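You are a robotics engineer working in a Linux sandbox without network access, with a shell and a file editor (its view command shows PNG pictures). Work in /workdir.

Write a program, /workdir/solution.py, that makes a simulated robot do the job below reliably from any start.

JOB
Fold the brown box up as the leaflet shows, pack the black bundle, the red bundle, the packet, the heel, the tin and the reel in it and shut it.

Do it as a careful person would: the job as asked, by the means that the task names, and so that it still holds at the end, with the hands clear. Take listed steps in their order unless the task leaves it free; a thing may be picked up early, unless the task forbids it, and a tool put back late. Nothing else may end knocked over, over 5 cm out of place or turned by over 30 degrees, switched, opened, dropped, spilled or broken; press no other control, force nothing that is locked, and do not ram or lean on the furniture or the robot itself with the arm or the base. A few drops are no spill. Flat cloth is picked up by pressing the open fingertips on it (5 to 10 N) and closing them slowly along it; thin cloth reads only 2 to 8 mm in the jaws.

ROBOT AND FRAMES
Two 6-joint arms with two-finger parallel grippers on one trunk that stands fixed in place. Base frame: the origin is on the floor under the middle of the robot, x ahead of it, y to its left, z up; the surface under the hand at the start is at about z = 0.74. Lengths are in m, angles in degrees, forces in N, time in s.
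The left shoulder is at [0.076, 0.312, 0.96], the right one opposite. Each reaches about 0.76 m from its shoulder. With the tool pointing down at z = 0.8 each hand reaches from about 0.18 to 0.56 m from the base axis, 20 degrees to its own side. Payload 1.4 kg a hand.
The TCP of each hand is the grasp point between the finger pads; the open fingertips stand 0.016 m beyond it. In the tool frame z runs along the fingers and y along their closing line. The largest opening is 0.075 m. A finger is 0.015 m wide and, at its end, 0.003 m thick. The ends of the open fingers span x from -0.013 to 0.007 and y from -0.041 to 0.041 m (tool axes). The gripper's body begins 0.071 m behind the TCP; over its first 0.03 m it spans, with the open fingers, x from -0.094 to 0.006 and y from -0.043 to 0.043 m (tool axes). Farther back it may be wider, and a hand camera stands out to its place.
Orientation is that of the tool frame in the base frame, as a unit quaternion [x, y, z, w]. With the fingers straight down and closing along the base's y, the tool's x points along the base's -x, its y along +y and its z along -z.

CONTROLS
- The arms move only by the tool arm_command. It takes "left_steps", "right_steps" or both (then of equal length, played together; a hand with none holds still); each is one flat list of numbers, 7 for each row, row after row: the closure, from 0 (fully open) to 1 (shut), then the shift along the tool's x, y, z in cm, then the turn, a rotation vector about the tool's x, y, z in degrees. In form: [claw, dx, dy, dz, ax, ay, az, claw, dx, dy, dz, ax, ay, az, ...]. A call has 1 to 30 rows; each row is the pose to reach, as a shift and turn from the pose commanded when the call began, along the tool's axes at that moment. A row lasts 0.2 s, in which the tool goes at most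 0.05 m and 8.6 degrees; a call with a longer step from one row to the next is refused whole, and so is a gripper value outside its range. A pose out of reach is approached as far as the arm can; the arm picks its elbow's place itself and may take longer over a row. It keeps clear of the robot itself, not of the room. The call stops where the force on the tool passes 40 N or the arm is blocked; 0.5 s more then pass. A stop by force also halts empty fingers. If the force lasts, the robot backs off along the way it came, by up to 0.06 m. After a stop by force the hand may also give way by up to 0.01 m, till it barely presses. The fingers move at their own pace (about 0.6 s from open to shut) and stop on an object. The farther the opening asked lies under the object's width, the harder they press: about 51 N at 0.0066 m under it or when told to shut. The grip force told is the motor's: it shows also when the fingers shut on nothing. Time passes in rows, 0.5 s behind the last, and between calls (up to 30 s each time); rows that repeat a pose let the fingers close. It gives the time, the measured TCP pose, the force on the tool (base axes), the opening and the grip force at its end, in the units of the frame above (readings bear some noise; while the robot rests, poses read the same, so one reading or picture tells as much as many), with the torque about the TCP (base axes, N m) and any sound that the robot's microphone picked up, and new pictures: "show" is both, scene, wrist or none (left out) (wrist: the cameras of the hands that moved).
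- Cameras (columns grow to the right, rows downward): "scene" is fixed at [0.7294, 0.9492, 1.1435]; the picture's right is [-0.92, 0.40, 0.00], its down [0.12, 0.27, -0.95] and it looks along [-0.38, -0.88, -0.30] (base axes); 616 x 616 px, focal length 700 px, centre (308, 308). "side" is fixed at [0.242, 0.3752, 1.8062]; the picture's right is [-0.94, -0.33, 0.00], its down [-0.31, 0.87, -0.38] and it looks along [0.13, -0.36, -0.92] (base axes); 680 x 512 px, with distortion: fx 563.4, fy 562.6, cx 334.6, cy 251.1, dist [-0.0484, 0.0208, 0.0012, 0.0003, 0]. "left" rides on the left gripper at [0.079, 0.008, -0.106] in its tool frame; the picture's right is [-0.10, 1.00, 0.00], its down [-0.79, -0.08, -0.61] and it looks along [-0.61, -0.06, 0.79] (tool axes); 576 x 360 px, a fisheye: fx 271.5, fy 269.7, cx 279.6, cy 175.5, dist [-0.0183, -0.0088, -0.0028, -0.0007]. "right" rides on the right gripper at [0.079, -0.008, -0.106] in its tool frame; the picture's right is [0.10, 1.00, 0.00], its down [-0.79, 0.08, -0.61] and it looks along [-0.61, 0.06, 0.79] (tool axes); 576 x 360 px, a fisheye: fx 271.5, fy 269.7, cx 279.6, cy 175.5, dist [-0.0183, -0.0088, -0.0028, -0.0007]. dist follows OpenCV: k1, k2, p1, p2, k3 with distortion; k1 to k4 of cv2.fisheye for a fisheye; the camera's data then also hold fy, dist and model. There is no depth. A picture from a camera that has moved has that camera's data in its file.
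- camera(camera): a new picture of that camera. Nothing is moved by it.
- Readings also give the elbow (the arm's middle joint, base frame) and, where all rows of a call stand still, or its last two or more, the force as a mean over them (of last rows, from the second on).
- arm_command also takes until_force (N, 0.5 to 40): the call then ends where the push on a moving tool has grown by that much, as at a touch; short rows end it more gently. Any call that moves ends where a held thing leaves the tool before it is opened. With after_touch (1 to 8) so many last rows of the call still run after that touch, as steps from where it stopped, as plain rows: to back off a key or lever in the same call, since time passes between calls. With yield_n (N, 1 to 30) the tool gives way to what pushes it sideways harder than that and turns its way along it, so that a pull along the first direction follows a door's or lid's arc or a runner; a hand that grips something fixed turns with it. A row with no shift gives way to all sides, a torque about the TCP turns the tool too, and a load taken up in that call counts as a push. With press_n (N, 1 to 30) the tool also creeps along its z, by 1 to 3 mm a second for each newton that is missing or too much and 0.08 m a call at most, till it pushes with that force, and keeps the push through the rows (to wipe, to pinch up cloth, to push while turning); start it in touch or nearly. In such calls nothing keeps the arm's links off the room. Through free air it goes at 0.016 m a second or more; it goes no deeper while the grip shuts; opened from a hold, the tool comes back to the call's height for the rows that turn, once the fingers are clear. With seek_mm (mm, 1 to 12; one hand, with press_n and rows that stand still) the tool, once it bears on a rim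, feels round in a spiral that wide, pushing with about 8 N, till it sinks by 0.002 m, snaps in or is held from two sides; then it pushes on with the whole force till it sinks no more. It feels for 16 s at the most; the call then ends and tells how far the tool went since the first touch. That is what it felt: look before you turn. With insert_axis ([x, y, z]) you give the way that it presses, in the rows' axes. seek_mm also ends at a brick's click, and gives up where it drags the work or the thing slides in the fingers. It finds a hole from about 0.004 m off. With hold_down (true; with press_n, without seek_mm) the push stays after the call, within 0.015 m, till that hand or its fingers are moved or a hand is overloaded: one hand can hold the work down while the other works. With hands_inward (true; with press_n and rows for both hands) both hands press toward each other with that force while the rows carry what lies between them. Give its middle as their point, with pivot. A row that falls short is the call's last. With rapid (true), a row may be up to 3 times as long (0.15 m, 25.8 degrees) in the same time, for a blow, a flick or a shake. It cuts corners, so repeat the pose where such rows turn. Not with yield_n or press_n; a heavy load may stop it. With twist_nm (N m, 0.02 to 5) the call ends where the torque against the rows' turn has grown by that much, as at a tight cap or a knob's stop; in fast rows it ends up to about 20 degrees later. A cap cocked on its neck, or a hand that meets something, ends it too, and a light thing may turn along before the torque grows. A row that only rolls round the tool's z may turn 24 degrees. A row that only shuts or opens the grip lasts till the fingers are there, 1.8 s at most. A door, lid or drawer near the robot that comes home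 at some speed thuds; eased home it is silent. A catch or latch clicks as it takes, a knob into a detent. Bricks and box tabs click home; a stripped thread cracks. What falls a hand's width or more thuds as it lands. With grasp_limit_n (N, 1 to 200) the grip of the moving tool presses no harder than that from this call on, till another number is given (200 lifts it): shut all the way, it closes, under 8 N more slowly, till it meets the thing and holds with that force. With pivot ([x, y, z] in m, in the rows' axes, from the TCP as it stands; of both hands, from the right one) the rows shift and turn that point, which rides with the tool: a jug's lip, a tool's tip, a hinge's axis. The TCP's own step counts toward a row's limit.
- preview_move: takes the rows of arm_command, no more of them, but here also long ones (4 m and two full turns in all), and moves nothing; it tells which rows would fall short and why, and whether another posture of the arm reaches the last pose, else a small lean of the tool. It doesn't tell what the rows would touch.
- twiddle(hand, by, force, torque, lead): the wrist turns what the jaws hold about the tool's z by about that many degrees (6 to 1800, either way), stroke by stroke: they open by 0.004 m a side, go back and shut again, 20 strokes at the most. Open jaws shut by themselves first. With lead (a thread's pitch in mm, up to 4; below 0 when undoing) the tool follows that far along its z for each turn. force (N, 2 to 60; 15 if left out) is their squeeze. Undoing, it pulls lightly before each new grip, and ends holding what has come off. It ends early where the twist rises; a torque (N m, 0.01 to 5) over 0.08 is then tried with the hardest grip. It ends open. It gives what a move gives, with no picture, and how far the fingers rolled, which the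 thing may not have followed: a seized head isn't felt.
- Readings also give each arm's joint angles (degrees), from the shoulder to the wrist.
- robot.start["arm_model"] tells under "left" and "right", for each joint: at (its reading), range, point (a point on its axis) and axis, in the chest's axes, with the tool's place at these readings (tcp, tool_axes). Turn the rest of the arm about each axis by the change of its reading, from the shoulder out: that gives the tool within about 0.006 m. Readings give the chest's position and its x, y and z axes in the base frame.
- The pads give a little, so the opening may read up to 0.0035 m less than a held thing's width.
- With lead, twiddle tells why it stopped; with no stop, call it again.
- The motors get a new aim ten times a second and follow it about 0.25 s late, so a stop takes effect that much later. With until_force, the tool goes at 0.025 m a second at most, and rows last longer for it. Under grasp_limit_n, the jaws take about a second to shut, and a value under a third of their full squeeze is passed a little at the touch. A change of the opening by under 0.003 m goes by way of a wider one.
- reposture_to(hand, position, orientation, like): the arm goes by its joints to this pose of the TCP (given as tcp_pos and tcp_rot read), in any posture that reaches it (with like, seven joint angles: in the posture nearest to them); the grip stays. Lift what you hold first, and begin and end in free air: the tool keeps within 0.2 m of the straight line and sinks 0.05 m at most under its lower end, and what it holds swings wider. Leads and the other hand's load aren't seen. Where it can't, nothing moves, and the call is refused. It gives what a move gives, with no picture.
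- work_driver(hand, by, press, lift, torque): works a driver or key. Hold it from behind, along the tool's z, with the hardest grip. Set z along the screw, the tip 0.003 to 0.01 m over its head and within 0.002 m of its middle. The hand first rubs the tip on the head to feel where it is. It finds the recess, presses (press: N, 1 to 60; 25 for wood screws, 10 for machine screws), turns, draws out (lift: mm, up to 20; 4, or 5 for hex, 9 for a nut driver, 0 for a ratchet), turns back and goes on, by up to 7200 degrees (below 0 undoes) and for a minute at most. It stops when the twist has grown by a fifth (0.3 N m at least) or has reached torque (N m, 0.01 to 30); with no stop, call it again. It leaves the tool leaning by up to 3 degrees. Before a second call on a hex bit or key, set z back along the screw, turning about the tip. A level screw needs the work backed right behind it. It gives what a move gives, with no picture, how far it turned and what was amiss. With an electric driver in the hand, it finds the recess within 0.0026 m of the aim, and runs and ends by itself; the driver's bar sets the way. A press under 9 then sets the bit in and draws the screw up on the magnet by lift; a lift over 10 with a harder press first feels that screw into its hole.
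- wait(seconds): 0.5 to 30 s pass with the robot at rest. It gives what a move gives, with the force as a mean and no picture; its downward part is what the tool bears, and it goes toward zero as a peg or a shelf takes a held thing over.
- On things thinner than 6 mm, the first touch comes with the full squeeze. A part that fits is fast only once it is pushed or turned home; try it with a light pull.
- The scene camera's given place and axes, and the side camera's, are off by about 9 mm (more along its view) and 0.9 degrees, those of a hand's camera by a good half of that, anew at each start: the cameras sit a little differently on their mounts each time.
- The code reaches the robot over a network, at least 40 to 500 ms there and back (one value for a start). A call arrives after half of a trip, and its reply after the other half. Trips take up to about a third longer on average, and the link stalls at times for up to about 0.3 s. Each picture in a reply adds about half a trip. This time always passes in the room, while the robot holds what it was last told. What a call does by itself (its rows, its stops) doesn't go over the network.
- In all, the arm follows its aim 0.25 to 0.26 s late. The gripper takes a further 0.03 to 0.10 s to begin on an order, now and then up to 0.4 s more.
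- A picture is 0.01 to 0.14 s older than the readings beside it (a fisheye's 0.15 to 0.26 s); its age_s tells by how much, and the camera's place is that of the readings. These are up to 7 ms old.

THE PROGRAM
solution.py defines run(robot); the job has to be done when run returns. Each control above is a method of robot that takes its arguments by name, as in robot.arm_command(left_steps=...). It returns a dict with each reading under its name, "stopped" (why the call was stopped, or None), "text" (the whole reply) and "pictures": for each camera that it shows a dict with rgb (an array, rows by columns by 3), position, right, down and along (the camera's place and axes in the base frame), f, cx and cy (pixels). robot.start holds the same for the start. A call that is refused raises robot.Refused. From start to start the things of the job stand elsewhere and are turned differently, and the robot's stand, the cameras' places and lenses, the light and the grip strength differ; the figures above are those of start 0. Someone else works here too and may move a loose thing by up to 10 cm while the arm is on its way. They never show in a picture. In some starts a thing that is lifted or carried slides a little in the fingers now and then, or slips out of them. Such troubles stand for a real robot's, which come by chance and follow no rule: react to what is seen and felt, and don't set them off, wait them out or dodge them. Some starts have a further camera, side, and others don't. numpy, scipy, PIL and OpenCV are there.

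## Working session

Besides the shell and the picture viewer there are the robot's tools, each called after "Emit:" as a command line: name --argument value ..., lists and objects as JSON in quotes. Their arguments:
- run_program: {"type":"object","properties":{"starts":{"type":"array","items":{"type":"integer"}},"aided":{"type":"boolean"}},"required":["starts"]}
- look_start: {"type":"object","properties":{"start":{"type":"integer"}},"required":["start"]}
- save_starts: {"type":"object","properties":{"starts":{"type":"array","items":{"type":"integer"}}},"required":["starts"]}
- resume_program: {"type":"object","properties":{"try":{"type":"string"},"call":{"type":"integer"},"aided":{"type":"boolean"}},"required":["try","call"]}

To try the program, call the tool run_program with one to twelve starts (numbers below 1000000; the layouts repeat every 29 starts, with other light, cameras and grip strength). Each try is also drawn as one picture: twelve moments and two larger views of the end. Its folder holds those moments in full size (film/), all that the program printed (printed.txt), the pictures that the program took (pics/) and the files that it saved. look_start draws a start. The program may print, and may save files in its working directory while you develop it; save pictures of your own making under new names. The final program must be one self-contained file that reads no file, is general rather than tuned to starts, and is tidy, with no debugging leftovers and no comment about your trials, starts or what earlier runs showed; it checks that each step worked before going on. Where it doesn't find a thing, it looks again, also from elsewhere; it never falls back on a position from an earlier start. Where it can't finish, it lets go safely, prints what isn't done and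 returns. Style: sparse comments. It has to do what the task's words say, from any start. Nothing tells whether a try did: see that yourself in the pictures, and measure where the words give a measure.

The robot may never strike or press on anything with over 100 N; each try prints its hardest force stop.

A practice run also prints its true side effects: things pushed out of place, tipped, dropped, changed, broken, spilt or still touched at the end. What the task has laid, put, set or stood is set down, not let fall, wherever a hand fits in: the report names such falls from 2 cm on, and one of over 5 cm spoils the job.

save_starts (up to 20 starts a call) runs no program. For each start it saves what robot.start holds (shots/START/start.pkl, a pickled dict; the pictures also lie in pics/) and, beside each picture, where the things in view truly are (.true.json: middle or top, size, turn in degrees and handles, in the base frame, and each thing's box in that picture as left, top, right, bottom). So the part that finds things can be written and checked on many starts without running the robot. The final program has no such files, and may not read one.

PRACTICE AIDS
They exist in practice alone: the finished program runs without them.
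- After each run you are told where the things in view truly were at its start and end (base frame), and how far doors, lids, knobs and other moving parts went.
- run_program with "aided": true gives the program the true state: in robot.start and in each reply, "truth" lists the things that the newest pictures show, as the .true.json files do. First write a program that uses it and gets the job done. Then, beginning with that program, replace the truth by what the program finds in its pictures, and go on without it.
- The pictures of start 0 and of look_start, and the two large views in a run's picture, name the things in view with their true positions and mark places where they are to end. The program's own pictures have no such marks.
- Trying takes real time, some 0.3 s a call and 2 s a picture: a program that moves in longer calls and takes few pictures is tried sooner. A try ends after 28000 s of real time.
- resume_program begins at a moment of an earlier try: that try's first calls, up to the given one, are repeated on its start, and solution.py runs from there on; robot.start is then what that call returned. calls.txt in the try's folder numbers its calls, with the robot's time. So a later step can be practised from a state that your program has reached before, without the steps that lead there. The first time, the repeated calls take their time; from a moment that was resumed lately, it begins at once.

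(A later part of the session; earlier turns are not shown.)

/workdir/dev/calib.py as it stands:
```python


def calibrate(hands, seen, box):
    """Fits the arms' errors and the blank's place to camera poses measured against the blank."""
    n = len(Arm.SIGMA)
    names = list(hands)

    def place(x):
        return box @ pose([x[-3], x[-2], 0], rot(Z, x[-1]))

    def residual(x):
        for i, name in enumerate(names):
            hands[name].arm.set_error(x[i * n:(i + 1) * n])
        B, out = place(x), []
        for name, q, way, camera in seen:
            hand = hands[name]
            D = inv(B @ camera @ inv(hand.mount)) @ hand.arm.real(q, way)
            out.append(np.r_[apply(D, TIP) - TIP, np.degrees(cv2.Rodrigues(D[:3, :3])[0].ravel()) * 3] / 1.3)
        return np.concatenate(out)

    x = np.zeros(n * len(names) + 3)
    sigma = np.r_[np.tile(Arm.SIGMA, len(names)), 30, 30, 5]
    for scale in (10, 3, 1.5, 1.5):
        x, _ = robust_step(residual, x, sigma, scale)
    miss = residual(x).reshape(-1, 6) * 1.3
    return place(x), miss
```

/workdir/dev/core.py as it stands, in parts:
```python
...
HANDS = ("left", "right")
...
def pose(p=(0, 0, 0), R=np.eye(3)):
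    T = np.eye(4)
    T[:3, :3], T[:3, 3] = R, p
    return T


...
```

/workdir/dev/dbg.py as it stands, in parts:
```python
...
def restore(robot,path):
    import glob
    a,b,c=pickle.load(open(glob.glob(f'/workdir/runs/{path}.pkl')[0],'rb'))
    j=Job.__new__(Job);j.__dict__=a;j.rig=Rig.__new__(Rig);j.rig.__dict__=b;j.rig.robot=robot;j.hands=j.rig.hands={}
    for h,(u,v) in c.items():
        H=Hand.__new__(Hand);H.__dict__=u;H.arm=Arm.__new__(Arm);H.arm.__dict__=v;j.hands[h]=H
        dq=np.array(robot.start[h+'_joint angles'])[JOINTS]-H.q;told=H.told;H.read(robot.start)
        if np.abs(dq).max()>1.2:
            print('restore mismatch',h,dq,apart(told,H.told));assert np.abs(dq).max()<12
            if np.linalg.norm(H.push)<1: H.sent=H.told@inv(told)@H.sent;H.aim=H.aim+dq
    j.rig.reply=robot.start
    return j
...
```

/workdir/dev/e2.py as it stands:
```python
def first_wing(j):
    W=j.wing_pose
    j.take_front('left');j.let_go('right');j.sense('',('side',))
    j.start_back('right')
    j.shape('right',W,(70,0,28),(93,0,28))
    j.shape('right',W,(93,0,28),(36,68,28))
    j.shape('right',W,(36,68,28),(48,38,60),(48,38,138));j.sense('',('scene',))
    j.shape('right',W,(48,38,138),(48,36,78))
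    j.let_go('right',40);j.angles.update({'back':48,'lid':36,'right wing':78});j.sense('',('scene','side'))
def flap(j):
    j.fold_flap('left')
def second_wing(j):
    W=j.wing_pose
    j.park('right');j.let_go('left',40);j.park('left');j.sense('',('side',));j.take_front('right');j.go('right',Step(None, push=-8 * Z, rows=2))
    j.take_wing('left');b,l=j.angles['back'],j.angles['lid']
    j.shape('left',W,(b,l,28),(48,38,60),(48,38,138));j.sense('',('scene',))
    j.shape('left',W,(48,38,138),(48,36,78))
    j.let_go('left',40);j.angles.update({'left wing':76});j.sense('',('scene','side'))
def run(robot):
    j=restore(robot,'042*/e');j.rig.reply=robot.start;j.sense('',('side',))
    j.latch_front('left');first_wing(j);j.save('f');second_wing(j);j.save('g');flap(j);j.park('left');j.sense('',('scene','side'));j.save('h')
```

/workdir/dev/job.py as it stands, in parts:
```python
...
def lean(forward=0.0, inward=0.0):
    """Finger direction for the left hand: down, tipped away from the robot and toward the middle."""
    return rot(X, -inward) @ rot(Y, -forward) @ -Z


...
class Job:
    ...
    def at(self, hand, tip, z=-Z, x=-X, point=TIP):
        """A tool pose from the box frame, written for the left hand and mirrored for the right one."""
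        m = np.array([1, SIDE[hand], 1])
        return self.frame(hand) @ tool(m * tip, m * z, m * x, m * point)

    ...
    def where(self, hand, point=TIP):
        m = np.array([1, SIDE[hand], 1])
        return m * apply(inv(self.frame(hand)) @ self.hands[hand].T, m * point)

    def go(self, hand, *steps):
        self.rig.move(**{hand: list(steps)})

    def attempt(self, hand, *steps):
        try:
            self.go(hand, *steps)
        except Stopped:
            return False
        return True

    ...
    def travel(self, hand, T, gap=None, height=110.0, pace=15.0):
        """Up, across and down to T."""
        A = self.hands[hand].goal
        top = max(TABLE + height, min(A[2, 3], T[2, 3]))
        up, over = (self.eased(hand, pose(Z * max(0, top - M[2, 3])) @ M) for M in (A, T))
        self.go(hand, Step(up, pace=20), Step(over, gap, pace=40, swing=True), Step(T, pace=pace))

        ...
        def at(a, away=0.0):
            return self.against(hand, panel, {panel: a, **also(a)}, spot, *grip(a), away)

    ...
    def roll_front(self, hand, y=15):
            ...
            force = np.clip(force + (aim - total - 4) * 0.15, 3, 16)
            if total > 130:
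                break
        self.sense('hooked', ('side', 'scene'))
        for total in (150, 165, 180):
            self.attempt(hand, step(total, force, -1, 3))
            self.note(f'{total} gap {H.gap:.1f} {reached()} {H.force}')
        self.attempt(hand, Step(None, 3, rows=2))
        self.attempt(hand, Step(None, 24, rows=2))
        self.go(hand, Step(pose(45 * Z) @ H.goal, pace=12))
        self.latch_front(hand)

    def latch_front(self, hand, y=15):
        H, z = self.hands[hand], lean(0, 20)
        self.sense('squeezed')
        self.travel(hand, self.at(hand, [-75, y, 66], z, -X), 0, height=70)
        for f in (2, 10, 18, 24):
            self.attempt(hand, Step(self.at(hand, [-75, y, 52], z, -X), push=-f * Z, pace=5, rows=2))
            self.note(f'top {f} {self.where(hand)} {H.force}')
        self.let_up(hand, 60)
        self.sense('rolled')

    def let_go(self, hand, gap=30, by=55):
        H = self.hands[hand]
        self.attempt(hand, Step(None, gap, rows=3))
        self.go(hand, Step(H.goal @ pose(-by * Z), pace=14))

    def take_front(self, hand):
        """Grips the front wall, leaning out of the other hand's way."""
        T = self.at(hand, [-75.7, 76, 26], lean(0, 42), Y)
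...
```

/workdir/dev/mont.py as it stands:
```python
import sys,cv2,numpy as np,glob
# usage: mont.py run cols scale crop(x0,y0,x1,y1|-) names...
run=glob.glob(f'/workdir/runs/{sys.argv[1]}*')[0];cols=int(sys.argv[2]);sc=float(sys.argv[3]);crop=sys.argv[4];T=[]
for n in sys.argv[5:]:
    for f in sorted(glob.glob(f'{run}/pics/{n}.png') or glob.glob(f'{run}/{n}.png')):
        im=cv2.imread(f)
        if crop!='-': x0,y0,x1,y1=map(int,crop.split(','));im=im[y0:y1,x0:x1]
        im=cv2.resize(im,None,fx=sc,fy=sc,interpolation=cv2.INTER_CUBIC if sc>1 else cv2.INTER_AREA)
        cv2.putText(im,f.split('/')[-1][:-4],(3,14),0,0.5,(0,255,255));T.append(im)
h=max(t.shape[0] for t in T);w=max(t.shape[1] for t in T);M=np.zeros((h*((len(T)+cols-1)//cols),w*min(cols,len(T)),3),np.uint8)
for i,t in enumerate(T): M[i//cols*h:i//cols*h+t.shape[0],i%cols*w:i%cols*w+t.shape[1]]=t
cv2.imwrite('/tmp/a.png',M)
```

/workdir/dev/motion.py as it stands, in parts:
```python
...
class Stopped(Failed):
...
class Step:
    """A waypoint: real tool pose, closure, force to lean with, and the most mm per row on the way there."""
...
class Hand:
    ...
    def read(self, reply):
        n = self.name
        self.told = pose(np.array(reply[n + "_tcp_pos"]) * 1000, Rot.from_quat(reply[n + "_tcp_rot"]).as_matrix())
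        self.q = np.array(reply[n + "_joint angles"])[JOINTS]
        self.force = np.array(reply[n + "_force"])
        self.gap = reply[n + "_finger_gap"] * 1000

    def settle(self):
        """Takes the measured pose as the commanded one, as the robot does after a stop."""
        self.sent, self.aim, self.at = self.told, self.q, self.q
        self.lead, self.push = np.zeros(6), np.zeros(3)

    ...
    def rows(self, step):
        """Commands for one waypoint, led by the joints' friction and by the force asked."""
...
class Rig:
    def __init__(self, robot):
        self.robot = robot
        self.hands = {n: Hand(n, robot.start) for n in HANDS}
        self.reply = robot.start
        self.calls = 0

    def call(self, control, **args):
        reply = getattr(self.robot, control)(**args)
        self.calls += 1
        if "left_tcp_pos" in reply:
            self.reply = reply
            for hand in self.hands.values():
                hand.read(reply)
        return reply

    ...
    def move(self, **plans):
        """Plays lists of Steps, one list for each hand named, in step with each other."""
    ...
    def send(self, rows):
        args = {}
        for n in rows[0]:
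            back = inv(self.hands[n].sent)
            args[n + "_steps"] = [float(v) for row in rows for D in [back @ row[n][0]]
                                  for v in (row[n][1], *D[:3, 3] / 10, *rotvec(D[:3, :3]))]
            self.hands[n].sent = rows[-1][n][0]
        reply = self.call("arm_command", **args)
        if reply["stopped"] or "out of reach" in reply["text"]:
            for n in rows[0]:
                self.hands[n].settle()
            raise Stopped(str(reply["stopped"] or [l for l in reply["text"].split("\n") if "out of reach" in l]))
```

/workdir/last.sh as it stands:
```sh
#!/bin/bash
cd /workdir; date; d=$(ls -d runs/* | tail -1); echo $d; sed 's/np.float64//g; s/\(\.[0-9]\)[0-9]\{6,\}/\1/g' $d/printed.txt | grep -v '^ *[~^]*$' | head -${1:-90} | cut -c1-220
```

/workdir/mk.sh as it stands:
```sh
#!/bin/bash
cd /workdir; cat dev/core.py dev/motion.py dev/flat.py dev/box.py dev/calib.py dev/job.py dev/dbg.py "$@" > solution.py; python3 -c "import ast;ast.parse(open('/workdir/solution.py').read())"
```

```bash
cd /workdir && ./last.sh | grep -v '^  File\|^    [a-z]'
```

```text
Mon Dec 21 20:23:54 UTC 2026
runs/045_start10
restore mismatch left [-1.8 -3.8  3.8 -3.6 -5.  -0.3] ((7.3), (6.2))
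#143  [0.36, -0.011, 0.741] -94.0 0 Rside=91.2 Rbear=87.0 innerwall=107.3 walltop=70.0 fwall=89.7 bwall=0.3 Lbear=78.6
#143 squeezed [0.36, -0.011, 0.741] -94.0 0 Rside=91.2 Rbear=87.0 innerwall=107.3 walltop=70.0 fwall=89.7 bwall=0.3 Lbear=78.6
#145 top 2 [-80.   17.7  53.8] [-0.8  1.7  3.9] [0.36, -0.011, 0.741] -94.0 0 Rside=91.1 walltop=70.2 innerwall=106.8 fwall=89.6 Rbear=87.0 Lside=88.3 bwall=0.3 Lbear=78.6
#146 top 10 [-79.9  18.2  52.5] [ 0.5  1.2 13.8] [0.36, -0.011, 0.742] -94.0 0 Rside=91.1 walltop=70.4 innerwall=106.4 fwall=89.6 Rbear=87.0 Lside=88.3 bwall=0.3 Lbear=78.6
#147 top 18 [-81.4  18.9  51.3] [-0.6  0.7 21.7] [0.36, -0.011, 0.742] -94.0 0 Rside=91.1 walltop=70.7 innerwall=106.1 fwall=89.6 Rbear=87.0 Lside=88.3 bwall=0.3 Lbear=78.6
#148 top 24 [-81.4  19.7  50.5] [-1.4  1.6 25.2] [0.36, -0.011, 0.742] -94.0 0 Rside=91.1 walltop=70.8 innerwall=105.9 fwall=89.6 Rbear=87.0 Lside=88.3 bwall=0.3 Lbear=78.6
#149 rolled [0.36, -0.011, 0.741] -94.0 0 Rside=91.1 Rbear=87.0 walltop=70.2 innerwall=106.2 fwall=89.6 bwall=0.3 Lside=88.3 Lbear=78.6
#151 front grip 8.9 [0.361, -0.011, 0.742] -95.0 0 Rside=91.4 Rbear=87.0 innerwall=110.6 fwall=90.0 walltop=69.4 Lside=88.3 bwall=0.3 Lbear=78.6
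   OFF 152 right 46 mm 5.3 deg [25.  46.3 84.7 65.2 79.7 28.3] [ 0.1 -0.4 -0.1]
   OFF 153 right 45 mm 6.4 deg [23.4 43.4 72.  79.4 80.3 26.2] [-0.4  0.7  0.3]
#154  [0.36, -0.012, 0.742] -95.0 0 innerwall=110.9 fwall=90.0 walltop=69.2 Lside=88.3 Rside=91.3 Rbear=87.0 Lbear=78.6 bwall=0.3
#155 forward [0.349, -0.042, 0.777] -123.0 27 Rbear=87.0 innerwall=111.2 fwall=90.0 walltop=68.8 Lside=88.3 Rside=91.3 Lbear=78.6
   STOP 156 ['right'] ['right hand out of reach, approached as far as the arm can: row 3 (row 3: joint 4 at its end (1 is at the shoulder); short by 0.014 m and 0.0 degrees)'] | []
Traceback (most recent call last):
<run_path>.Stopped: ['right hand out of reach, approached as far as the arm can: row 3 (row 3: joint 4 at its end (1 is at the shoulder); short by 0.014 m and 0.0 degrees)']
```

```bash
cd /workdir && for r in 041 042; do grep -h '^#' runs/${r}_start10/printed.txt | python3 -c "
import sys,re
for l in sys.stdin:
    g=lambda k:(re.search(k+'=([-0-9.]+)',l) or [0,'-'])[1]
    print(l.split('[0.3')[0][:100].ljust(100),'F',g('fwall'),'T',g('walltop'),'I',g('innerwall'),'Lfe',g('Lfear'),'Ls',g('Lside'))
" | sed 's/np.float64//g' | tail -24; done; grep -n "stopped\|held\|commanded" runs/04[0-2]*/printed.txt | cut -c1-300 | head; grep -h -o "[^\"]*commanded pose[^\"]*" -r runs/*/printed.txt | sort | uniq -c | cut -c1-400 | head
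```

```text
#118 front up                                                                                        F 89.7 T 5.8 I 4.3 Lfe 90.6 Ls -
#119 aim 20 at 27.0 f 5.0 gap 55 [-67.1  10.3  85.4] [-5.1  2.2  4.3]                                F 90.6 T 12.2 I 9.0 Lfe 93.8 Ls -
#120 aim 47.0 at 39.0 f 3.4 gap 55 [-62.   10.4  78.5] [-5.3  2.9  6.5]                              F 90.7 T 21.6 I 12.3 Lfe 96.9 Ls -
#121 aim 59.0 at 56.0 f 4.0 gap 55 [-56.3  12.7  70.9] [-4.4  3.3  5.4]                              F 90.7 T 41.7 I 12.3 Lfe 104.3 Ls -
#122 aim 76.0 at 79.0 f 3.8 gap 55 [-51.1  12.8  60.1] [-4.2  2.6  7.4]                              F 90.7 T 65.1 I 12.3 Lfe 112.9 Ls 80.4
#123 aim 99.0 at 104.0 f 3.0 gap 50 [-50.8  13.   48.6] [-2.3  2.3 11.7]                             F 90.6 T 88.4 I 11.3 Lfe 107.5 Ls 91.6
#124 aim 124.0 at 106.0 f 3.0 gap 44 [-51.5  12.2  47.3] [-4.1  6.1 21.2]                            F 90.6 T 89.4 I 11.2 Lfe 106.5 Ls 91.6
#125 aim 126.0 at 109.0 f 5.1 gap 42 [-52.2  11.3  46.1] [-4.   5.  22.5]                            F 90.6 T 89.3 I 11.9 Lfe 106.0 Ls 91.6
#126 aim 129.0 at 109.0 f 7.0 gap 41 [-51.   10.8  45.9] [-4.   4.9 23.8]                            F 90.6 T 89.0 I 13.1 Lfe 105.4 Ls 91.7
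#127 aim 129.0 at 111.0 f 9.4 gap 41 [-51.6  10.   45.4] [-2.5  4.6 26.8]                            F 90.6 T 88.7 I 14.4 Lfe 104.7 Ls 91.7
#128 aim 131.0 at 119.0 f 11.5 gap 40 [-53.   10.1  42.2] [-3.5  4.7 26.6]                           F 90.6 T 88.2 I 16.6 Lfe 103.8 Ls 91.7
#129 aim 139.0 at 126.0 f 12.7 gap 35 [-54.8   9.8  39.6] [-2.1  5.1 26.6]                           F 90.6 T 87.0 I 20.6 Lfe 102.6 Ls 91.7
#130 aim 140 at 165.0 f 14.1 gap 34 [-59.   18.5   6.6] [ 3.9 -1.7  3. ]                             F 89.1 T 97.2 I 61.1 Lfe 89.6 Ls 90.0
#132 hooked                                                                                          F 89.1 T 97.2 I 61.1 Lfe 89.6 Ls 90.0
#133 150 gap 26.5 ((166.0), array([-59.8,  18. ,   6.7])) [0.7 2.2 2.8]                    F 88.7 T 96.3 I 63.0 Lfe 89.5 Ls 90.0
#134 165 gap 18.1 ((174.0), array([-66.5,  17.2,   7.8])) [ 3.3 -0.9  1.1]                 F 88.9 T 76.5 I 92.8 Lfe 89.5 Ls 88.4
#135 180 gap 9.3 ((180.0), array([-74.5,  16.9,   7.3])) [ 4.8  0.4 -0.9]                  F 89.9 T 73.1 I 107.1 Lfe 89.6 Ls 88.5
#136 squeezed 8 8.6 ((180.0), array([-74.9,  17.6,   7.2])) [ 2.1 -1.  -0.5]               F 90.0 T 72.7 I 107.5 Lfe 89.6 Ls 88.5
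#137 squeezed 6 8.6 ((180.0), array([-74.9,  18.6,   6.5])) [-0.1 -0.7 -0.6]               F 90.0 T 72.7 I 107.5 Lfe 89.6 Ls 88.5
#138 squeezed 3 8.6 ((180.0), array([-75.5,  18.7,   6.5])) [ 1.5 -0.2  2.1]               F 90.0 T 72.7 I 107.5 Lfe 89.6 Ls 88.5
#139 squeezed 0 8.6 ((180.0), array([-76.8,  19.2,   5.7])) [ 0.6 -0.3  6.4]               F 90.0 T 72.7 I 107.5 Lfe 89.6 Ls 88.5
#141 squeezed 8.6                                                                                    F 90.0 T 72.7 I 107.5 Lfe 89.6 Ls 88.5
#143 rolled                                                                                          F 89.6 T 75.5 I 103.4 Lfe 89.6 Ls 88.5
#146                                                                                                 F 89.6 T 76.4 I 102.5 Lfe 89.6 Ls -
#108 back                                                                                            F 33.3 T 1.3 I 1.4 Lfe - Ls -
#113 front raised                                                                                    F 65.1 T 4.0 I 3.5 Lfe 79.3 Ls -
#115 pinned                                                                                          F 64.8 T 4.0 I 3.4 Lfe 79.2 Ls -
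#118 front up                                                                                        F 88.9 T 5.7 I 4.3 Lfe 89.4 Ls -
#119 aim 20 at 30.0 f 5.0 gap 55 [-61.4  10.5  92.3] [-4.4  1.6  3.2]                                F 90.6 T 13.4 I 10.5 Lfe 94.2 Ls -
#120 aim 50.0 at 49.0 f 3.0 gap 55 [-53.2  10.8  79.6] [-2.8  2.7  4.7]                              F 90.6 T 32.9 I 13.3 Lfe 100.8 Ls -
#121 aim 69.0 at 71.0 f 3.0 gap 55 [-47.1  11.5  66.5] [-3.5  2.3  5.2]                              F 90.6 T 56.7 I 13.3 Lfe 110.9 Ls 76.2
#122 aim 91.0 at 101.0 f 3.0 gap 55 [-44.7  11.9  49.8] [-2.3  0.   6.3]                             F 90.6 T 85.5 I 11.8 Lfe 107.9 Ls 90.6
#123 aim 121.0 at 109.0 f 3.0 gap 49 [-45.1  11.6  44.9] [-2.7  4.3 17.7]                            F 90.6 T 90.1 I 12.9 Lfe 103.7 Ls 91.7
#124 aim 129.0 at 112.0 f 4.2 gap 43 [-42.7   8.5  42.4] [-2.1  4.1 18.5]                            F 90.6 T 88.8 I 16.8 Lfe 102.8 Ls 91.7
#125 aim 132.0 at 121.0 f 6.2 gap 42 [-41.4   5.4  36.1] [-1.4  2.8 14.7]                            F 90.5 T 84.0 I 31.0 Lfe 100.5 Ls 91.7
#126 aim 140 at 146.0 f 7.2 gap 37 [-47.7  11.2  17.5] [1.6 0.1 4.9]                                 F 88.9 T 97.7 I 44.4 Lfe 89.6 Ls 90.0
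#128 hooked                                                                                          F 88.9 T 97.7 I 44.4 Lfe 89.6 Ls 90.0
#129 150 gap 27.0 ((161.0), array([-57.7,  12.2,  12.3])) [0.9 0.9 4.4]                    F 88.9 T 97.5 I 59.4 Lfe 89.6 Ls 90.0
#130 165 gap 12.9 ((177.0), array([-69.3,  11.9,  13.3])) [ 1.4 -0.8  0.9]                 F 90.5 T 68.9 I 105.7 Lfe 90.2 Ls 88.5
#131 180 gap 9.6 ((180.0), array([-73. ,  11.7,  13.1])) [-0.9 -0.4 -0.1]                  F 89.7 T 77.8 I 102.6 Lfe 89.7 Ls 88.6
#132 squeezed 8.4 ((180.0), array([-73.5,  11.7,  13.1])) [ 0.4  0.2 -0.2]                 F 90.0 T 77.3 I 103.1 Lfe 89.6 Ls 88.7
#134 above                                                                                           F 89.5 T 78.2 I 100.7 Lfe 89.6 Ls 88.6
#135 top 0 [-80.3  15.9  54.3] [-0.4  2.8  5.3]                                                      F 89.5 T 79.3 I 99.8 Lfe 89.6 Ls 88.7
#136 top 6 [-79.5  17.   53.7] [-0.6  1.5 10.4]                                                      F 89.5 T 80.5 I 98.5 Lfe 89.6 Ls 88.7
#137 top 12 [-80.3  17.7  52.7] [-0.7  2.  18.7]                                                     F 89.5 T 80.5 I 98.5 Lfe 89.6 Ls 88.7
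#138 top 20 [-84.7  20.   48.6] [-0.8  1.2 24.4]                                                     F 89.5 T 83.9 I 95.2 Lfe 89.6 Ls 88.9
#139 rolled                                                                                          F 89.4 T 84.8 I 94.3 Lfe 89.6 Ls -
#142                                                                                                 F 89.4 T 84.8 I 94.3 Lfe - Ls -
runs/040_start10/printed.txt:42:    raise Stopped(str(reply["stopped"] or [l for l in reply["text"].split("\n") if "out of reach" in l]))
runs/040_start10/printed.txt:43:<run_path>.Stopped: stopped in row 3 (left hand): the held thing left the tool; the commanded pose is now the measured one
      1 <run_path>.Failed: the arm stopped: stopped in row 1 (left hand): the force on the tool passed its limit at 40 N (the readings are from after the stop); the commanded pose is now the measured onetime_s: 53.4
      1 <run_path>.Failed: the arm stopped: stopped in row 2 (left hand): the force on the tool passed its limit at 42 N (the readings are from after the stop); the commanded pose is now the measured onetime_s: 211.7
      1 <run_path>.Stopped: stopped in row 10 (left hand): the held thing left the tool; the commanded pose is now the measured one
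      1 <run_path>.Stopped: stopped in row 3 (left hand): the held thing left the tool; the commanded pose is now the measured one
      1 <run_path>.Stopped: stopped in row 5 (right hand): the force on the tool passed its limit at 40 N (the readings are from after the stop); the commanded pose is now the measured one
      2 STOP stopped in row 1 (left hand): the force on the tool passed its limit at 40 N (the readings are from after the stop); the commanded pose is now the measured one
      1 stopped in row 1 (left hand): the force on the tool passed its limit at 40 N (the readings are from after the stop); the commanded pose is now the measured one
      1 stopped in row 2 (left hand): the force on the tool passed its limit at 42 N (the readings are from after the stop); the commanded pose is now the measured one
```

```bash
cd /workdir
python3 - <<'E'
s=open('dev/motion.py').read()
a=s.index('        if reply["stopped"] or')
s=s[:a]+'''        short = [line for line in reply["text"].split("\\n") if "out of reach" in line]
        if reply["stopped"] or short:
            idle = {n: [Step(push=H.push, rows=2)] for n, H in self.hands.items() if n not in rows[0] and H.push.any()}
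            for n in HANDS if reply["stopped"] else rows[0]:
                self.hands[n].settle()
            if idle and reply["stopped"]:
                self.move(**idle)
            raise Stopped(str(reply["stopped"] or short))
'''
s=s.replace('''        self.calls += 1
''','''        self.calls += 1
        self.clicks += sum(line.count("click") for line in reply.get("text", "").split("\\n") if "heard" in line)
''').replace("        self.calls = 0\n","        self.calls = self.clicks = 0\n")
open('dev/motion.py','w').write(s)
s=open('dev/job.py').read()
a=s.index("        self.attempt(hand, Step(None, 24, rows=2))\n        self.go(hand, Step(pose(45");b=s.index("    def let_go(self")
s=s[:a]+'''        self.latch_front(hand)

    def latch_front(self, hand, y=15):
        """Wipes the double wall downward between the fingers until its tabs click into the bottom."""
        H, z, heard = self.hands[hand], lean(0, 25), self.rig.clicks
        x = self.where(hand)[0]
        for gap in (9, 8, 7, 6):
            self.attempt(hand, Step(None, 14, rows=2))
            self.attempt(hand, Step(self.at(hand, [x, y, 27], z, Y), pace=8))
            self.attempt(hand, Step(None, gap, rows=3))
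            self.note(f'closed {H.gap} {self.where(hand)} {self.rig.reply[hand+"_grasp_force"]}')
            self.attempt(hand, Step(self.at(hand, [x, y, 10], z, Y), push=-14 * Z, pace=4))
            self.note(f'wiped {H.gap} {self.where(hand)} {H.force}')
            if self.rig.clicks > heard:
                break
        self.let_go(hand, 24)
        self.sense('rolled')

'''+s[b:]
open('dev/job.py','w').write(s)
s=open('dev/e2.py').read()
s=s.replace("    j.latch_front('left');","""    j.rig.clicks=0;R=j.hands['right'];R.settle();j.go('right',Step(None,push=-15*Z,rows=3));print('R',R.force)
    r=j.rig.call('arm_command',left_steps=[v for k in range(1,9) for v in (1,0,0,-4.9*k,0,0,0)]);print([l for l in r['text'].split('\\n') if 'reach' in l or 'command' in l],r['stopped'],'R',R.force);j.hands['left'].settle()
    T=j.at('left',[-74,15,20],lean(0,25),Y);j.travel('left',pose(45*Z)@T,30);j.go('left',Step(T,pace=10))
    j.latch_front('left');""")
open('dev/e2.py','w').write(s)
E
./mk.sh dev/e2.py
```

```text
(no output)
```

Emit:
resume_program --try "runs/042_start10" --call 142 --aided true

```text
start 10: the program crashed; ended at 283 s after 1 calls; force stops 0; side effects: fb box right side is still touched; picture: runs/046_start10/film.png
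truly, at the start (base frame, m): brown box middle [0.392, 0.04, 0.741], turned -90.0 degrees; black bundle middle [0.257, 0.29, 0.75], turned 21.0 degrees; brown box inside top [0.393, 0.04, 0.743], turned -90.0 degrees; red bundle middle [0.434, -0.251, 0.75], turned -116.0 degrees; packet middle [0.478, 0.25, 0.751], turned 163.0 degrees; heel middle [0.68, -0.226, 0.751], turned 73.0 degrees; tin middle [0.585, -0.205, 0.75], turned -2.0 degrees; reel middle [0.565, 0.24, 0.755], turned 147.0 degrees; yellow duster middle [0.373, -0.577, 0.74]; pink sock middle [0.64, -0.682, 0.743]; brown box left front ear middle [0.287, 0.172, 0.741], turned to -0.0 degrees (shut 90.0, open 0.0); brown box left side middle [0.392, 0.171, 0.741], turned to 0.0 degrees (shut 90.0, open 0.0)
truly, at the end (base frame, m): brown box middle [0.36, -0.011, 0.741], turned -94.0 degrees; black bundle middle [0.257, 0.29, 0.75], turned 21.0 degrees; brown box inside top [0.362, -0.012, 0.743], turned -94.0 degrees; red bundle middle [0.434, -0.251, 0.75], turned -116.0 degrees; packet middle [0.478, 0.25, 0.751], turned 163.0 degrees; heel middle [0.68, -0.226, 0.751], turned 73.0 degrees; tin middle [0.585, -0.205, 0.75], turned -2.0 degrees; reel middle [0.565, 0.24, 0.755], turned 147.0 degrees; brown box right side middle [0.353, -0.117, 0.766], turned to 91.2 degrees (shut 90.0, open 0.0); brown box right back ear middle [0.432, -0.095, 0.765], turned to 87.0 degrees (shut 90.0, open 0.0); brown box inner wall middle [0.288, -0.007, 0.769], turned to 107.3 degrees (shut 90.0, open 0.0); brown box wall top middle [0.284, -0.006, 0.792], turned to 70.0 degrees (shut 90.0, open 0.0); brown box front wall middle [0.281, -0.006, 0.766], turned to 89.7 degrees (shut 90.0, open 0.0);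 brown box back wall middle [0.463, -0.018, 0.742], turned to 0.3 degrees (shut 90.0, open 0.0); brown box left back ear middle [0.446, 0.063, 0.767], turned to 78.6 degrees (shut 90.0, open 0.0); brown box right lid wing middle [0.557, -0.146, 0.742], turned to 0.2 degrees (shut 90.0, open 0.0)
truly, parts that move: brown box left front ear turns from 90 (shut) to 0 (open) degrees: -0 at the start, -0 to -0 on the way, -0 at the end; brown box left side turns from 90 (shut) to 0 (open) degrees: 0 at the start, 0 to 0 on the way, 0 at the end; brown box right side turns from 90 (shut) to 0 (open) degrees: 91.2 at the start, 91.2 to 91.2 on the way, 91.2 at the end; brown box right back ear turns from 90 (shut) to 0 (open) degrees: 87 at the start, 87 to 87 on the way, 87 at the end; brown box inner wall turns from 90 (shut) to 0 (open) degrees: 107.3 at the start, 107.3 to 107.3 on the way, 107.3 at the end; brown box wall top turns from 90 (shut) to 0 (open) degrees: 70 at the start, 70 to 70 on the way, 70 at the end; brown box front wall turns from 90 (shut) to 0 (open) degrees: 89.7 at the start, 89.7 to 89.7 on the way, 89.7 at the end; brown box back wall turns from 90 (shut) to 0 (open) degrees: 0.3 at the start, 0.3 to 0.3 on the way, 0.3 at the end
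restore mismatch left [-1.8 -3.8  3.8 -3.6 -5.  -0.3] (np.float64(7.328028384224518), np.float64(6.262944500002088))
Traceback (most recent call last):
  File "solution.py", line 1019, in run
    j=restore(robot,'042*/e');j.rig.reply=robot.start;j.sense('',('side',))
                                                      ~~~~~~~^^^^^^^^^^^^^^
  File "solution.py", line 963, in _sense
    for c in cams: self.rig.call('camera',camera=c)
                   ~~~~~~~~~~~~~^^^^^^^^^^^^^^^^^^^
  File "solution.py", line 957, in _heard
    r=_call(self,control,**a)
  File "solution.py", line 349, in call
    self.clicks += sum(line.count("click") for line in reply.get("text", "").split("\n") if "heard" in line)
    ^^^^^^^^^^^
AttributeError: 'Rig' object has no attribute 'clicks'
```

```bash
cd /workdir && ./last.sh | grep -v '^  File\|^    [a-z~]'
```

```text
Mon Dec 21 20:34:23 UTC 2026
runs/046_start10
restore mismatch left [-1.8 -3.8  3.8 -3.6 -5.  -0.3] ((7.3), (6.2))
Traceback (most recent call last):
AttributeError: 'Rig' object has no attribute 'clicks'
```

```bash
cd /workdir && sed -i "s/j=Job.__new__(Job);j.__dict__=a;j.rig=Rig.__new__(Rig);j.rig.__dict__=b;/j=Job.__new__(Job);j.__dict__=a;j.rig=Rig.__new__(Rig);j.rig.__dict__={'clicks':0,**b};/" dev/dbg.py && ./mk.sh dev/e2.py
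```

```text
(no output)
```

Emit:
resume_program --try "runs/042_start10" --call 142 --aided true

```text
start 10: the program crashed; ended at 376 s after 54 calls; force stops 2, the hardest at 40 N; side effects: fb box front is still touched; fb box inner is still touched; picture: runs/047_start10/film.png
truly, at the start (base frame, m): brown box middle [0.392, 0.04, 0.741], turned -90.0 degrees; black bundle middle [0.257, 0.29, 0.75], turned 21.0 degrees; brown box inside top [0.393, 0.04, 0.743], turned -90.0 degrees; red bundle middle [0.434, -0.251, 0.75], turned -116.0 degrees; packet middle [0.478, 0.25, 0.751], turned 163.0 degrees; heel middle [0.68, -0.226, 0.751], turned 73.0 degrees; tin middle [0.585, -0.205, 0.75], turned -2.0 degrees; reel middle [0.565, 0.24, 0.755], turned 147.0 degrees; yellow duster middle [0.373, -0.577, 0.74]; pink sock middle [0.64, -0.682, 0.743]; brown box left front ear middle [0.287, 0.172, 0.741], turned to -0.0 degrees (shut 90.0, open 0.0); brown box left side middle [0.392, 0.171, 0.741], turned to 0.0 degrees (shut 90.0, open 0.0)
truly, at the end (base frame, m): brown box middle [0.35, -0.011, 0.743], turned -93.0 degrees; black bundle middle [0.257, 0.29, 0.75], turned 21.0 degrees; brown box inside top [0.352, -0.011, 0.744], turned -93.0 degrees; red bundle middle [0.434, -0.251, 0.75], turned -116.0 degrees; packet middle [0.478, 0.25, 0.751], turned 163.0 degrees; heel middle [0.68, -0.226, 0.751], turned 73.0 degrees; tin middle [0.585, -0.205, 0.75], turned -2.0 degrees; reel middle [0.565, 0.24, 0.755], turned 147.0 degrees; brown box wall top middle [0.274, -0.006, 0.791], turned to 81.2 degrees (shut 90.0, open 0.0); brown box inner wall middle [0.277, -0.007, 0.768], turned to 99.3 degrees (shut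 90.0, open 0.0); brown box front wall middle [0.271, -0.006, 0.766], turned to 89.6 degrees (shut 90.0, open 0.0); brown box right side middle [0.344, -0.116, 0.767], turned to 91.3 degrees (shut 90.0, open 0.0); brown box right back ear middle [0.423, -0.093, 0.768], turned to 86.8 degrees (shut 90.0, open 0.0); brown box back wall middle [0.454, -0.016, 0.744], turned to 0.1 degrees (shut 90.0, open 0.0); brown box left side middle [0.356, 0.096, 0.767], turned to 88.7 degrees (shut 90.0, open 0.0); brown box left back ear middle [0.435, 0.065, 0.769], turned to 78.6 degrees (shut 90.0, open 0.0)
truly, parts that move: brown box left front ear turns from 90 (shut) to 0 (open) degrees: -0 at the start, -0 to -0 on the way, -0 at the end; brown box left side turns from 90 (shut) to 0 (open) degrees: 0 at the start, 0 to 88.9 on the way, 88.7 at the end; brown box right side turns from 90 (shut) to 0 (open) degrees: 91.2 at the start, 91.1 to 91.8 on the way, 91.3 at the end; brown box right back ear turns from 90 (shut) to 0 (open) degrees: 87 at the start, 86.8 to 87 on the way, 86.8 at the end; brown box inner wall turns from 90 (shut) to 0 (open) degrees: 107.3 at the start, 97.1 to 109.1 on the way, 99.3 at the end; brown box wall top turns from 90 (shut) to 0 (open) degrees: 70 at the start, 69.5 to 82.7 on the way, 81.2 at the end; brown box front wall turns from 90 (shut) to 0 (open) degrees: 89.7 at the start, 89.5 to 90.4 on the way, 89.6 at the end; brown box back wall turns from 90 (shut) to 0 (open) degrees: 0.3 at the start, -0.4 to 0.8 on the way, 0.1 at the end
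9 Lbear=78.6 bwall=0.5
#181 (36, 68, 28) [0.351, -0.013, 0.743] -92.0 1 innerwall=99.1 fwall=90.2 walltop=81.4 Lside=88.9 Rbear=86.9 Rside=91.4 Lbear=78.6 Rlwing=0.4
#182 (48, 38, 138) [0.35, -0.012, 0.743] -92.0 1 innerwall=99.1 fwall=90.3 walltop=81.4 Lside=88.9 Rbear=86.9 Rside=91.3 Lbear=78.6 bwall=0.5
#183  [0.35, -0.012, 0.743] -92.0 1 innerwall=99.1 fwall=90.3 walltop=81.4 Lside=88.9 Rbear=86.9 Rside=91.3 Lbear=78.6 bwall=0.5
#184 (48, 36, 78) [0.35, -0.012, 0.743] -92.0 1 innerwall=99.1 fwall=90.4 walltop=81.4 Lside=88.9 Rbear=86.9 Rside=91.3 Lbear=78.6 bwall=0.5
#188  [0.35, -0.012, 0.743] -92.0 1 innerwall=99.1 fwall=90.4 walltop=81.4 Lside=88.9 Lbear=78.6 Rside=91.3 Rbear=86.9 bwall=0.5
== saved f at call 188
#193  [0.35, -0.011, 0.741] -93.0 0 Rside=91.3 Lside=88.7 Rbear=86.8 Lbear=78.6 walltop=80.8 innerwall=98.3 fwall=89.5
#195 front grip 8.6 [0.35, -0.011, 0.742] -93.0 0 walltop=81.2 innerwall=99.3 fwall=89.6 Rside=91.3 Rbear=86.8 bwall=0.3 Lside=88.7 Lbear=78.6
Traceback (most recent call last):
  File "solution.py", line 1023, in run
    j.latch_front('left');first_wing(j);j.save('f');second_wing(j);j.save('g');flap(j);j.park('left');j.sense('',('scene','side'));j.save('h')
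                                                    ~~~~~~~~~~~^^^
  File "solution.py", line 1014, in second_wing
    j.take_wing('left');b,l=j.angles['back'],j.angles['lid']
    ~~~~~~~~~~~^^^^^^^^
  File "solution.py", line 871, in take_wing
    self.travel(hand, T @ pose(-45 * Z), 55, height=150)
    ~~~~~~~~~~~^^^^^^^^^^^^^^^^^^^^^^^^^^^^^^^^^^^^^^^^^
  File "solution.py", line 610, in travel
    self.go(hand, Step(up, pace=20), Step(over, gap, pace=40, swing=True), Step(T, pace=pace))
    ~~~~~~~^^^^^^^^^^^^^^^^^^^^^^^^^^^^^^^^^^^^^^^^^^^^^^^^^^^^^^^^^^^^^^^^^^^^^^^^^^^^^^^^^^^
  File "solution.py", line 586, in go
    self.rig.move(**{hand: list(steps)})
    ~~~~~~~~~~~~~^^^^^^^^^^^^^^^^^^^^^^^
  File "solution.py", line 367, in move
    tracks[n] += self.hands[n].rows(plan[i])
                 ~~~~~~~~~~~~~~~~~~^^^^^^^^^
  File "solution.py", line 324, in rows
    raise Failed(f"the {self.name} arm cannot reach {B[:3, 3].round()} {q.round()} {room}")
<run_path>.Failed: the left arm cannot reach [564. 146. 842.] [  5.  85.   2.  91.  36. -37.] -99.0
```

```bash
cd /workdir && ./last.sh | grep -v '^  File\|^    [a-z~]'
```

```text
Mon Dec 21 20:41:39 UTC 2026
runs/047_start10
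restore mismatch left [-1.8 -3.8  3.8 -3.6 -5.  -0.3] ((7.3), (6.2))
#143  [0.36, -0.011, 0.741] -94.0 0 Rside=91.2 Rbear=87.0 innerwall=107.3 walltop=70.0 fwall=89.7 bwall=0.3 Lbear=78.6
R [ 0.5 -1.2 12.8]
['left hand out of reach, approached as far as the arm can: row 3 (row 3: joint 4 at its end (1 is at the shoulder); short by 0.024 m and 0.0 degrees)'] None R [-0.4 -0.7 14.5]
#150 closed 9.9 [-80.7  17.7  30.2] 9.6 [0.357, -0.011, 0.743] -93.0 1 Rside=91.8 walltop=69.9 innerwall=106.4 fwall=89.6 Rbear=87.0 Lside=88.3 bwall=0.5 Lbear=78.6
#151 wiped 10.7 [-84.3  17.9  13.8] [ 1.4  2.7 21.1] [0.357, -0.011, 0.741] -93.0 0 Rside=91.2 innerwall=106.7 fwall=89.7 walltop=70.1 Rbear=87.0 Lside=88.3 bwall=0.4 Lbear=78.6
#154 closed 9.2 [-80.4  15.7  30.2] 31.3 [0.355, -0.011, 0.743] -92.0 1 Rside=91.8 walltop=69.6 innerwall=108.7 fwall=89.8 Rbear=87.0 Lside=88.3 bwall=0.5 Lbear=78.6
#155 wiped 9.5 [-88.4  21.9  20.9] [ 0.1  6.4 29.2] [0.355, -0.011, 0.741] -92.0 0 Rside=91.4 walltop=69.6 innerwall=108.9 fwall=89.8 Rbear=87.0 Lside=88.3 bwall=0.4 Lbear=78.6
#158 closed 9.4 [-82.4  16.7  29.6] 32.9 [0.353, -0.011, 0.743] -92.0 1 Rside=91.8 walltop=69.5 innerwall=109.1 fwall=89.8 Rbear=86.9 Lside=88.3 bwall=0.5 Lbear=78.6
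#159 wiped 9.2 [-90.1  22.2  20.5] [ 0.3  3.6 27. ] [0.354, -0.011, 0.741] -92.0 0 Rside=91.4 walltop=79.7 innerwall=100.7 fwall=89.6 Rbear=86.9 Lside=88.7 bwall=0.4 Lbear=78.6
   SOUND 160 heard: click, click
   STOP 161 ['left'] stopped in row 2 (left hand): the force on the tool passed its limit at 40 N (the readings are from after the stop); the commanded pose is now the measured one | []
#163 closed 9.4 [-81.7  15.3  27.5] 35.2 [0.353, -0.012, 0.742] -91.0 0 Rside=91.5 walltop=82.3 innerwall=98.1 fwall=89.6 Rbear=86.9 Lside=88.8 bwall=0.4 Lbear=78.6
#164 wiped 9.2 [-88.9  20.5  19.8] [-1.4  5.4 28.3] [0.353, -0.012, 0.741] -91.0 0 Rside=91.3 walltop=82.3 innerwall=98.1 fwall=89.9 Rbear=86.9 Lside=88.8 bwall=0.4 Lbear=78.6
   STOP 166 ['left'] stopped in row 2 (left hand): the force on the tool passed its limit at 40 N (the readings are from after the stop); the commanded pose is now the measured one | []
#167 rolled [0.352, -0.011, 0.742] -91.0 0 Rside=91.6 walltop=82.0 fwall=89.5 innerwall=97.1 Rbear=86.9 Lside=88.9 bwall=0.7 Lbear=78.6
#169 front grip 8.7 [0.352, -0.011, 0.742] -91.0 0 Rside=91.4 Rbear=86.9 innerwall=97.8 fwall=89.6 walltop=82.7 Lside=88.8 bwall=0.7 Lbear=78.6
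#172  [0.352, -0.012, 0.742] -92.0 0 Rside=91.4 innerwall=97.8 fwall=89.6 walltop=82.7 Lside=88.8 Rbear=86.9 Lbear=78.6 bwall=0.5
   OFF 173 left 13 mm 9.2 deg [ 30.2  20.9 145.8 -16.4  50.6 -82.7] [ 1.1 -1.1  2.8]
#173 forward [0.364, -0.028, 0.77] -113.0 22 Rbear=86.9 Rside=91.3 innerwall=99.0 fwall=89.5 walltop=81.4 Lside=88.8 bwall=-0.4 Lbear=78.6
#176 wing grip 0.0 [0.348, -0.041, 0.78] -120.0 27 Rlwing=0.4 innerwall=99.1 fwall=89.6 walltop=81.4 Lside=88.8 lid=-0.9 Lbear=78.6
#179 lowered [0.351, -0.013, 0.743] -92.0 1 innerwall=99.1 fwall=90.0 walltop=81.4 Lside=88.8 Rbear=86.9 Lbear=78.6 Rside=91.4 Rlwing=0.4
#180 (93, 0, 28) [0.351, -0.013, 0.743] -92.0 1 innerwall=99.1 fwall=90.1 walltop=81.4 Lside=88.8 Rside=91.4 Rbear=86.9 Lbear=78.6 bwall=0.5
#181 (36, 68, 28) [0.351, -0.013, 0.743] -92.0 1 innerwall=99.1 fwall=90.2 walltop=81.4 Lside=88.9 Rbear=86.9 Rside=91.4 Lbear=78.6 Rlwing=0.4
#182 (48, 38, 138) [0.35, -0.012, 0.743] -92.0 1 innerwall=99.1 fwall=90.3 walltop=81.4 Lside=88.9 Rbear=86.9 Rside=91.3 Lbear=78.6 bwall=0.5
#183  [0.35, -0.012, 0.743] -92.0 1 innerwall=99.1 fwall=90.3 walltop=81.4 Lside=88.9 Rbear=86.9 Rside=91.3 Lbear=78.6 bwall=0.5
#184 (48, 36, 78) [0.35, -0.012, 0.743] -92.0 1 innerwall=99.1 fwall=90.4 walltop=81.4 Lside=88.9 Rbear=86.9 Rside=91.3 Lbear=78.6 bwall=0.5
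#188  [0.35, -0.012, 0.743] -92.0 1 innerwall=99.1 fwall=90.4 walltop=81.4 Lside=88.9 Lbear=78.6 Rside=91.3 Rbear=86.9 bwall=0.5
== saved f at call 188
#193  [0.35, -0.011, 0.741] -93.0 0 Rside=91.3 Lside=88.7 Rbear=86.8 Lbear=78.6 walltop=80.8 innerwall=98.3 fwall=89.5
#195 front grip 8.6 [0.35, -0.011, 0.742] -93.0 0 walltop=81.2 innerwall=99.3 fwall=89.6 Rside=91.3 Rbear=86.8 bwall=0.3 Lside=88.7 Lbear=78.6
Traceback (most recent call last):
<run_path>.Failed: the left arm cannot reach [564. 146. 842.] [  5.  85.   2.  91.  36. -37.] -99.0
```

```bash
cd /workdir && ls runs/047_start10/pics runs/047_start10/film; python3 dev/mont.py 047 2 1.3 - '*_right' '*_scene' | tail -1
```

```text
runs/047_start10/film:
00_283s.png
01_283s.png
02_298s.png
03_298s.png
04_314s.png
05_331s.png
06_339s.png
07_351s.png
08_357s.png
09_357s.png
10_376s.png
11_376s.png

runs/047_start10/pics:
179_scene.json
179_scene.png
180_side.json
180_side.png
211_side.json
211_side.png
215_right.json
215_right.png
219_scene.json
219_scene.png
223_scene.json
223_scene.png
227_scene.json
227_scene.png
228_side.json
228_side.png
233_side.json
233_side.png
```

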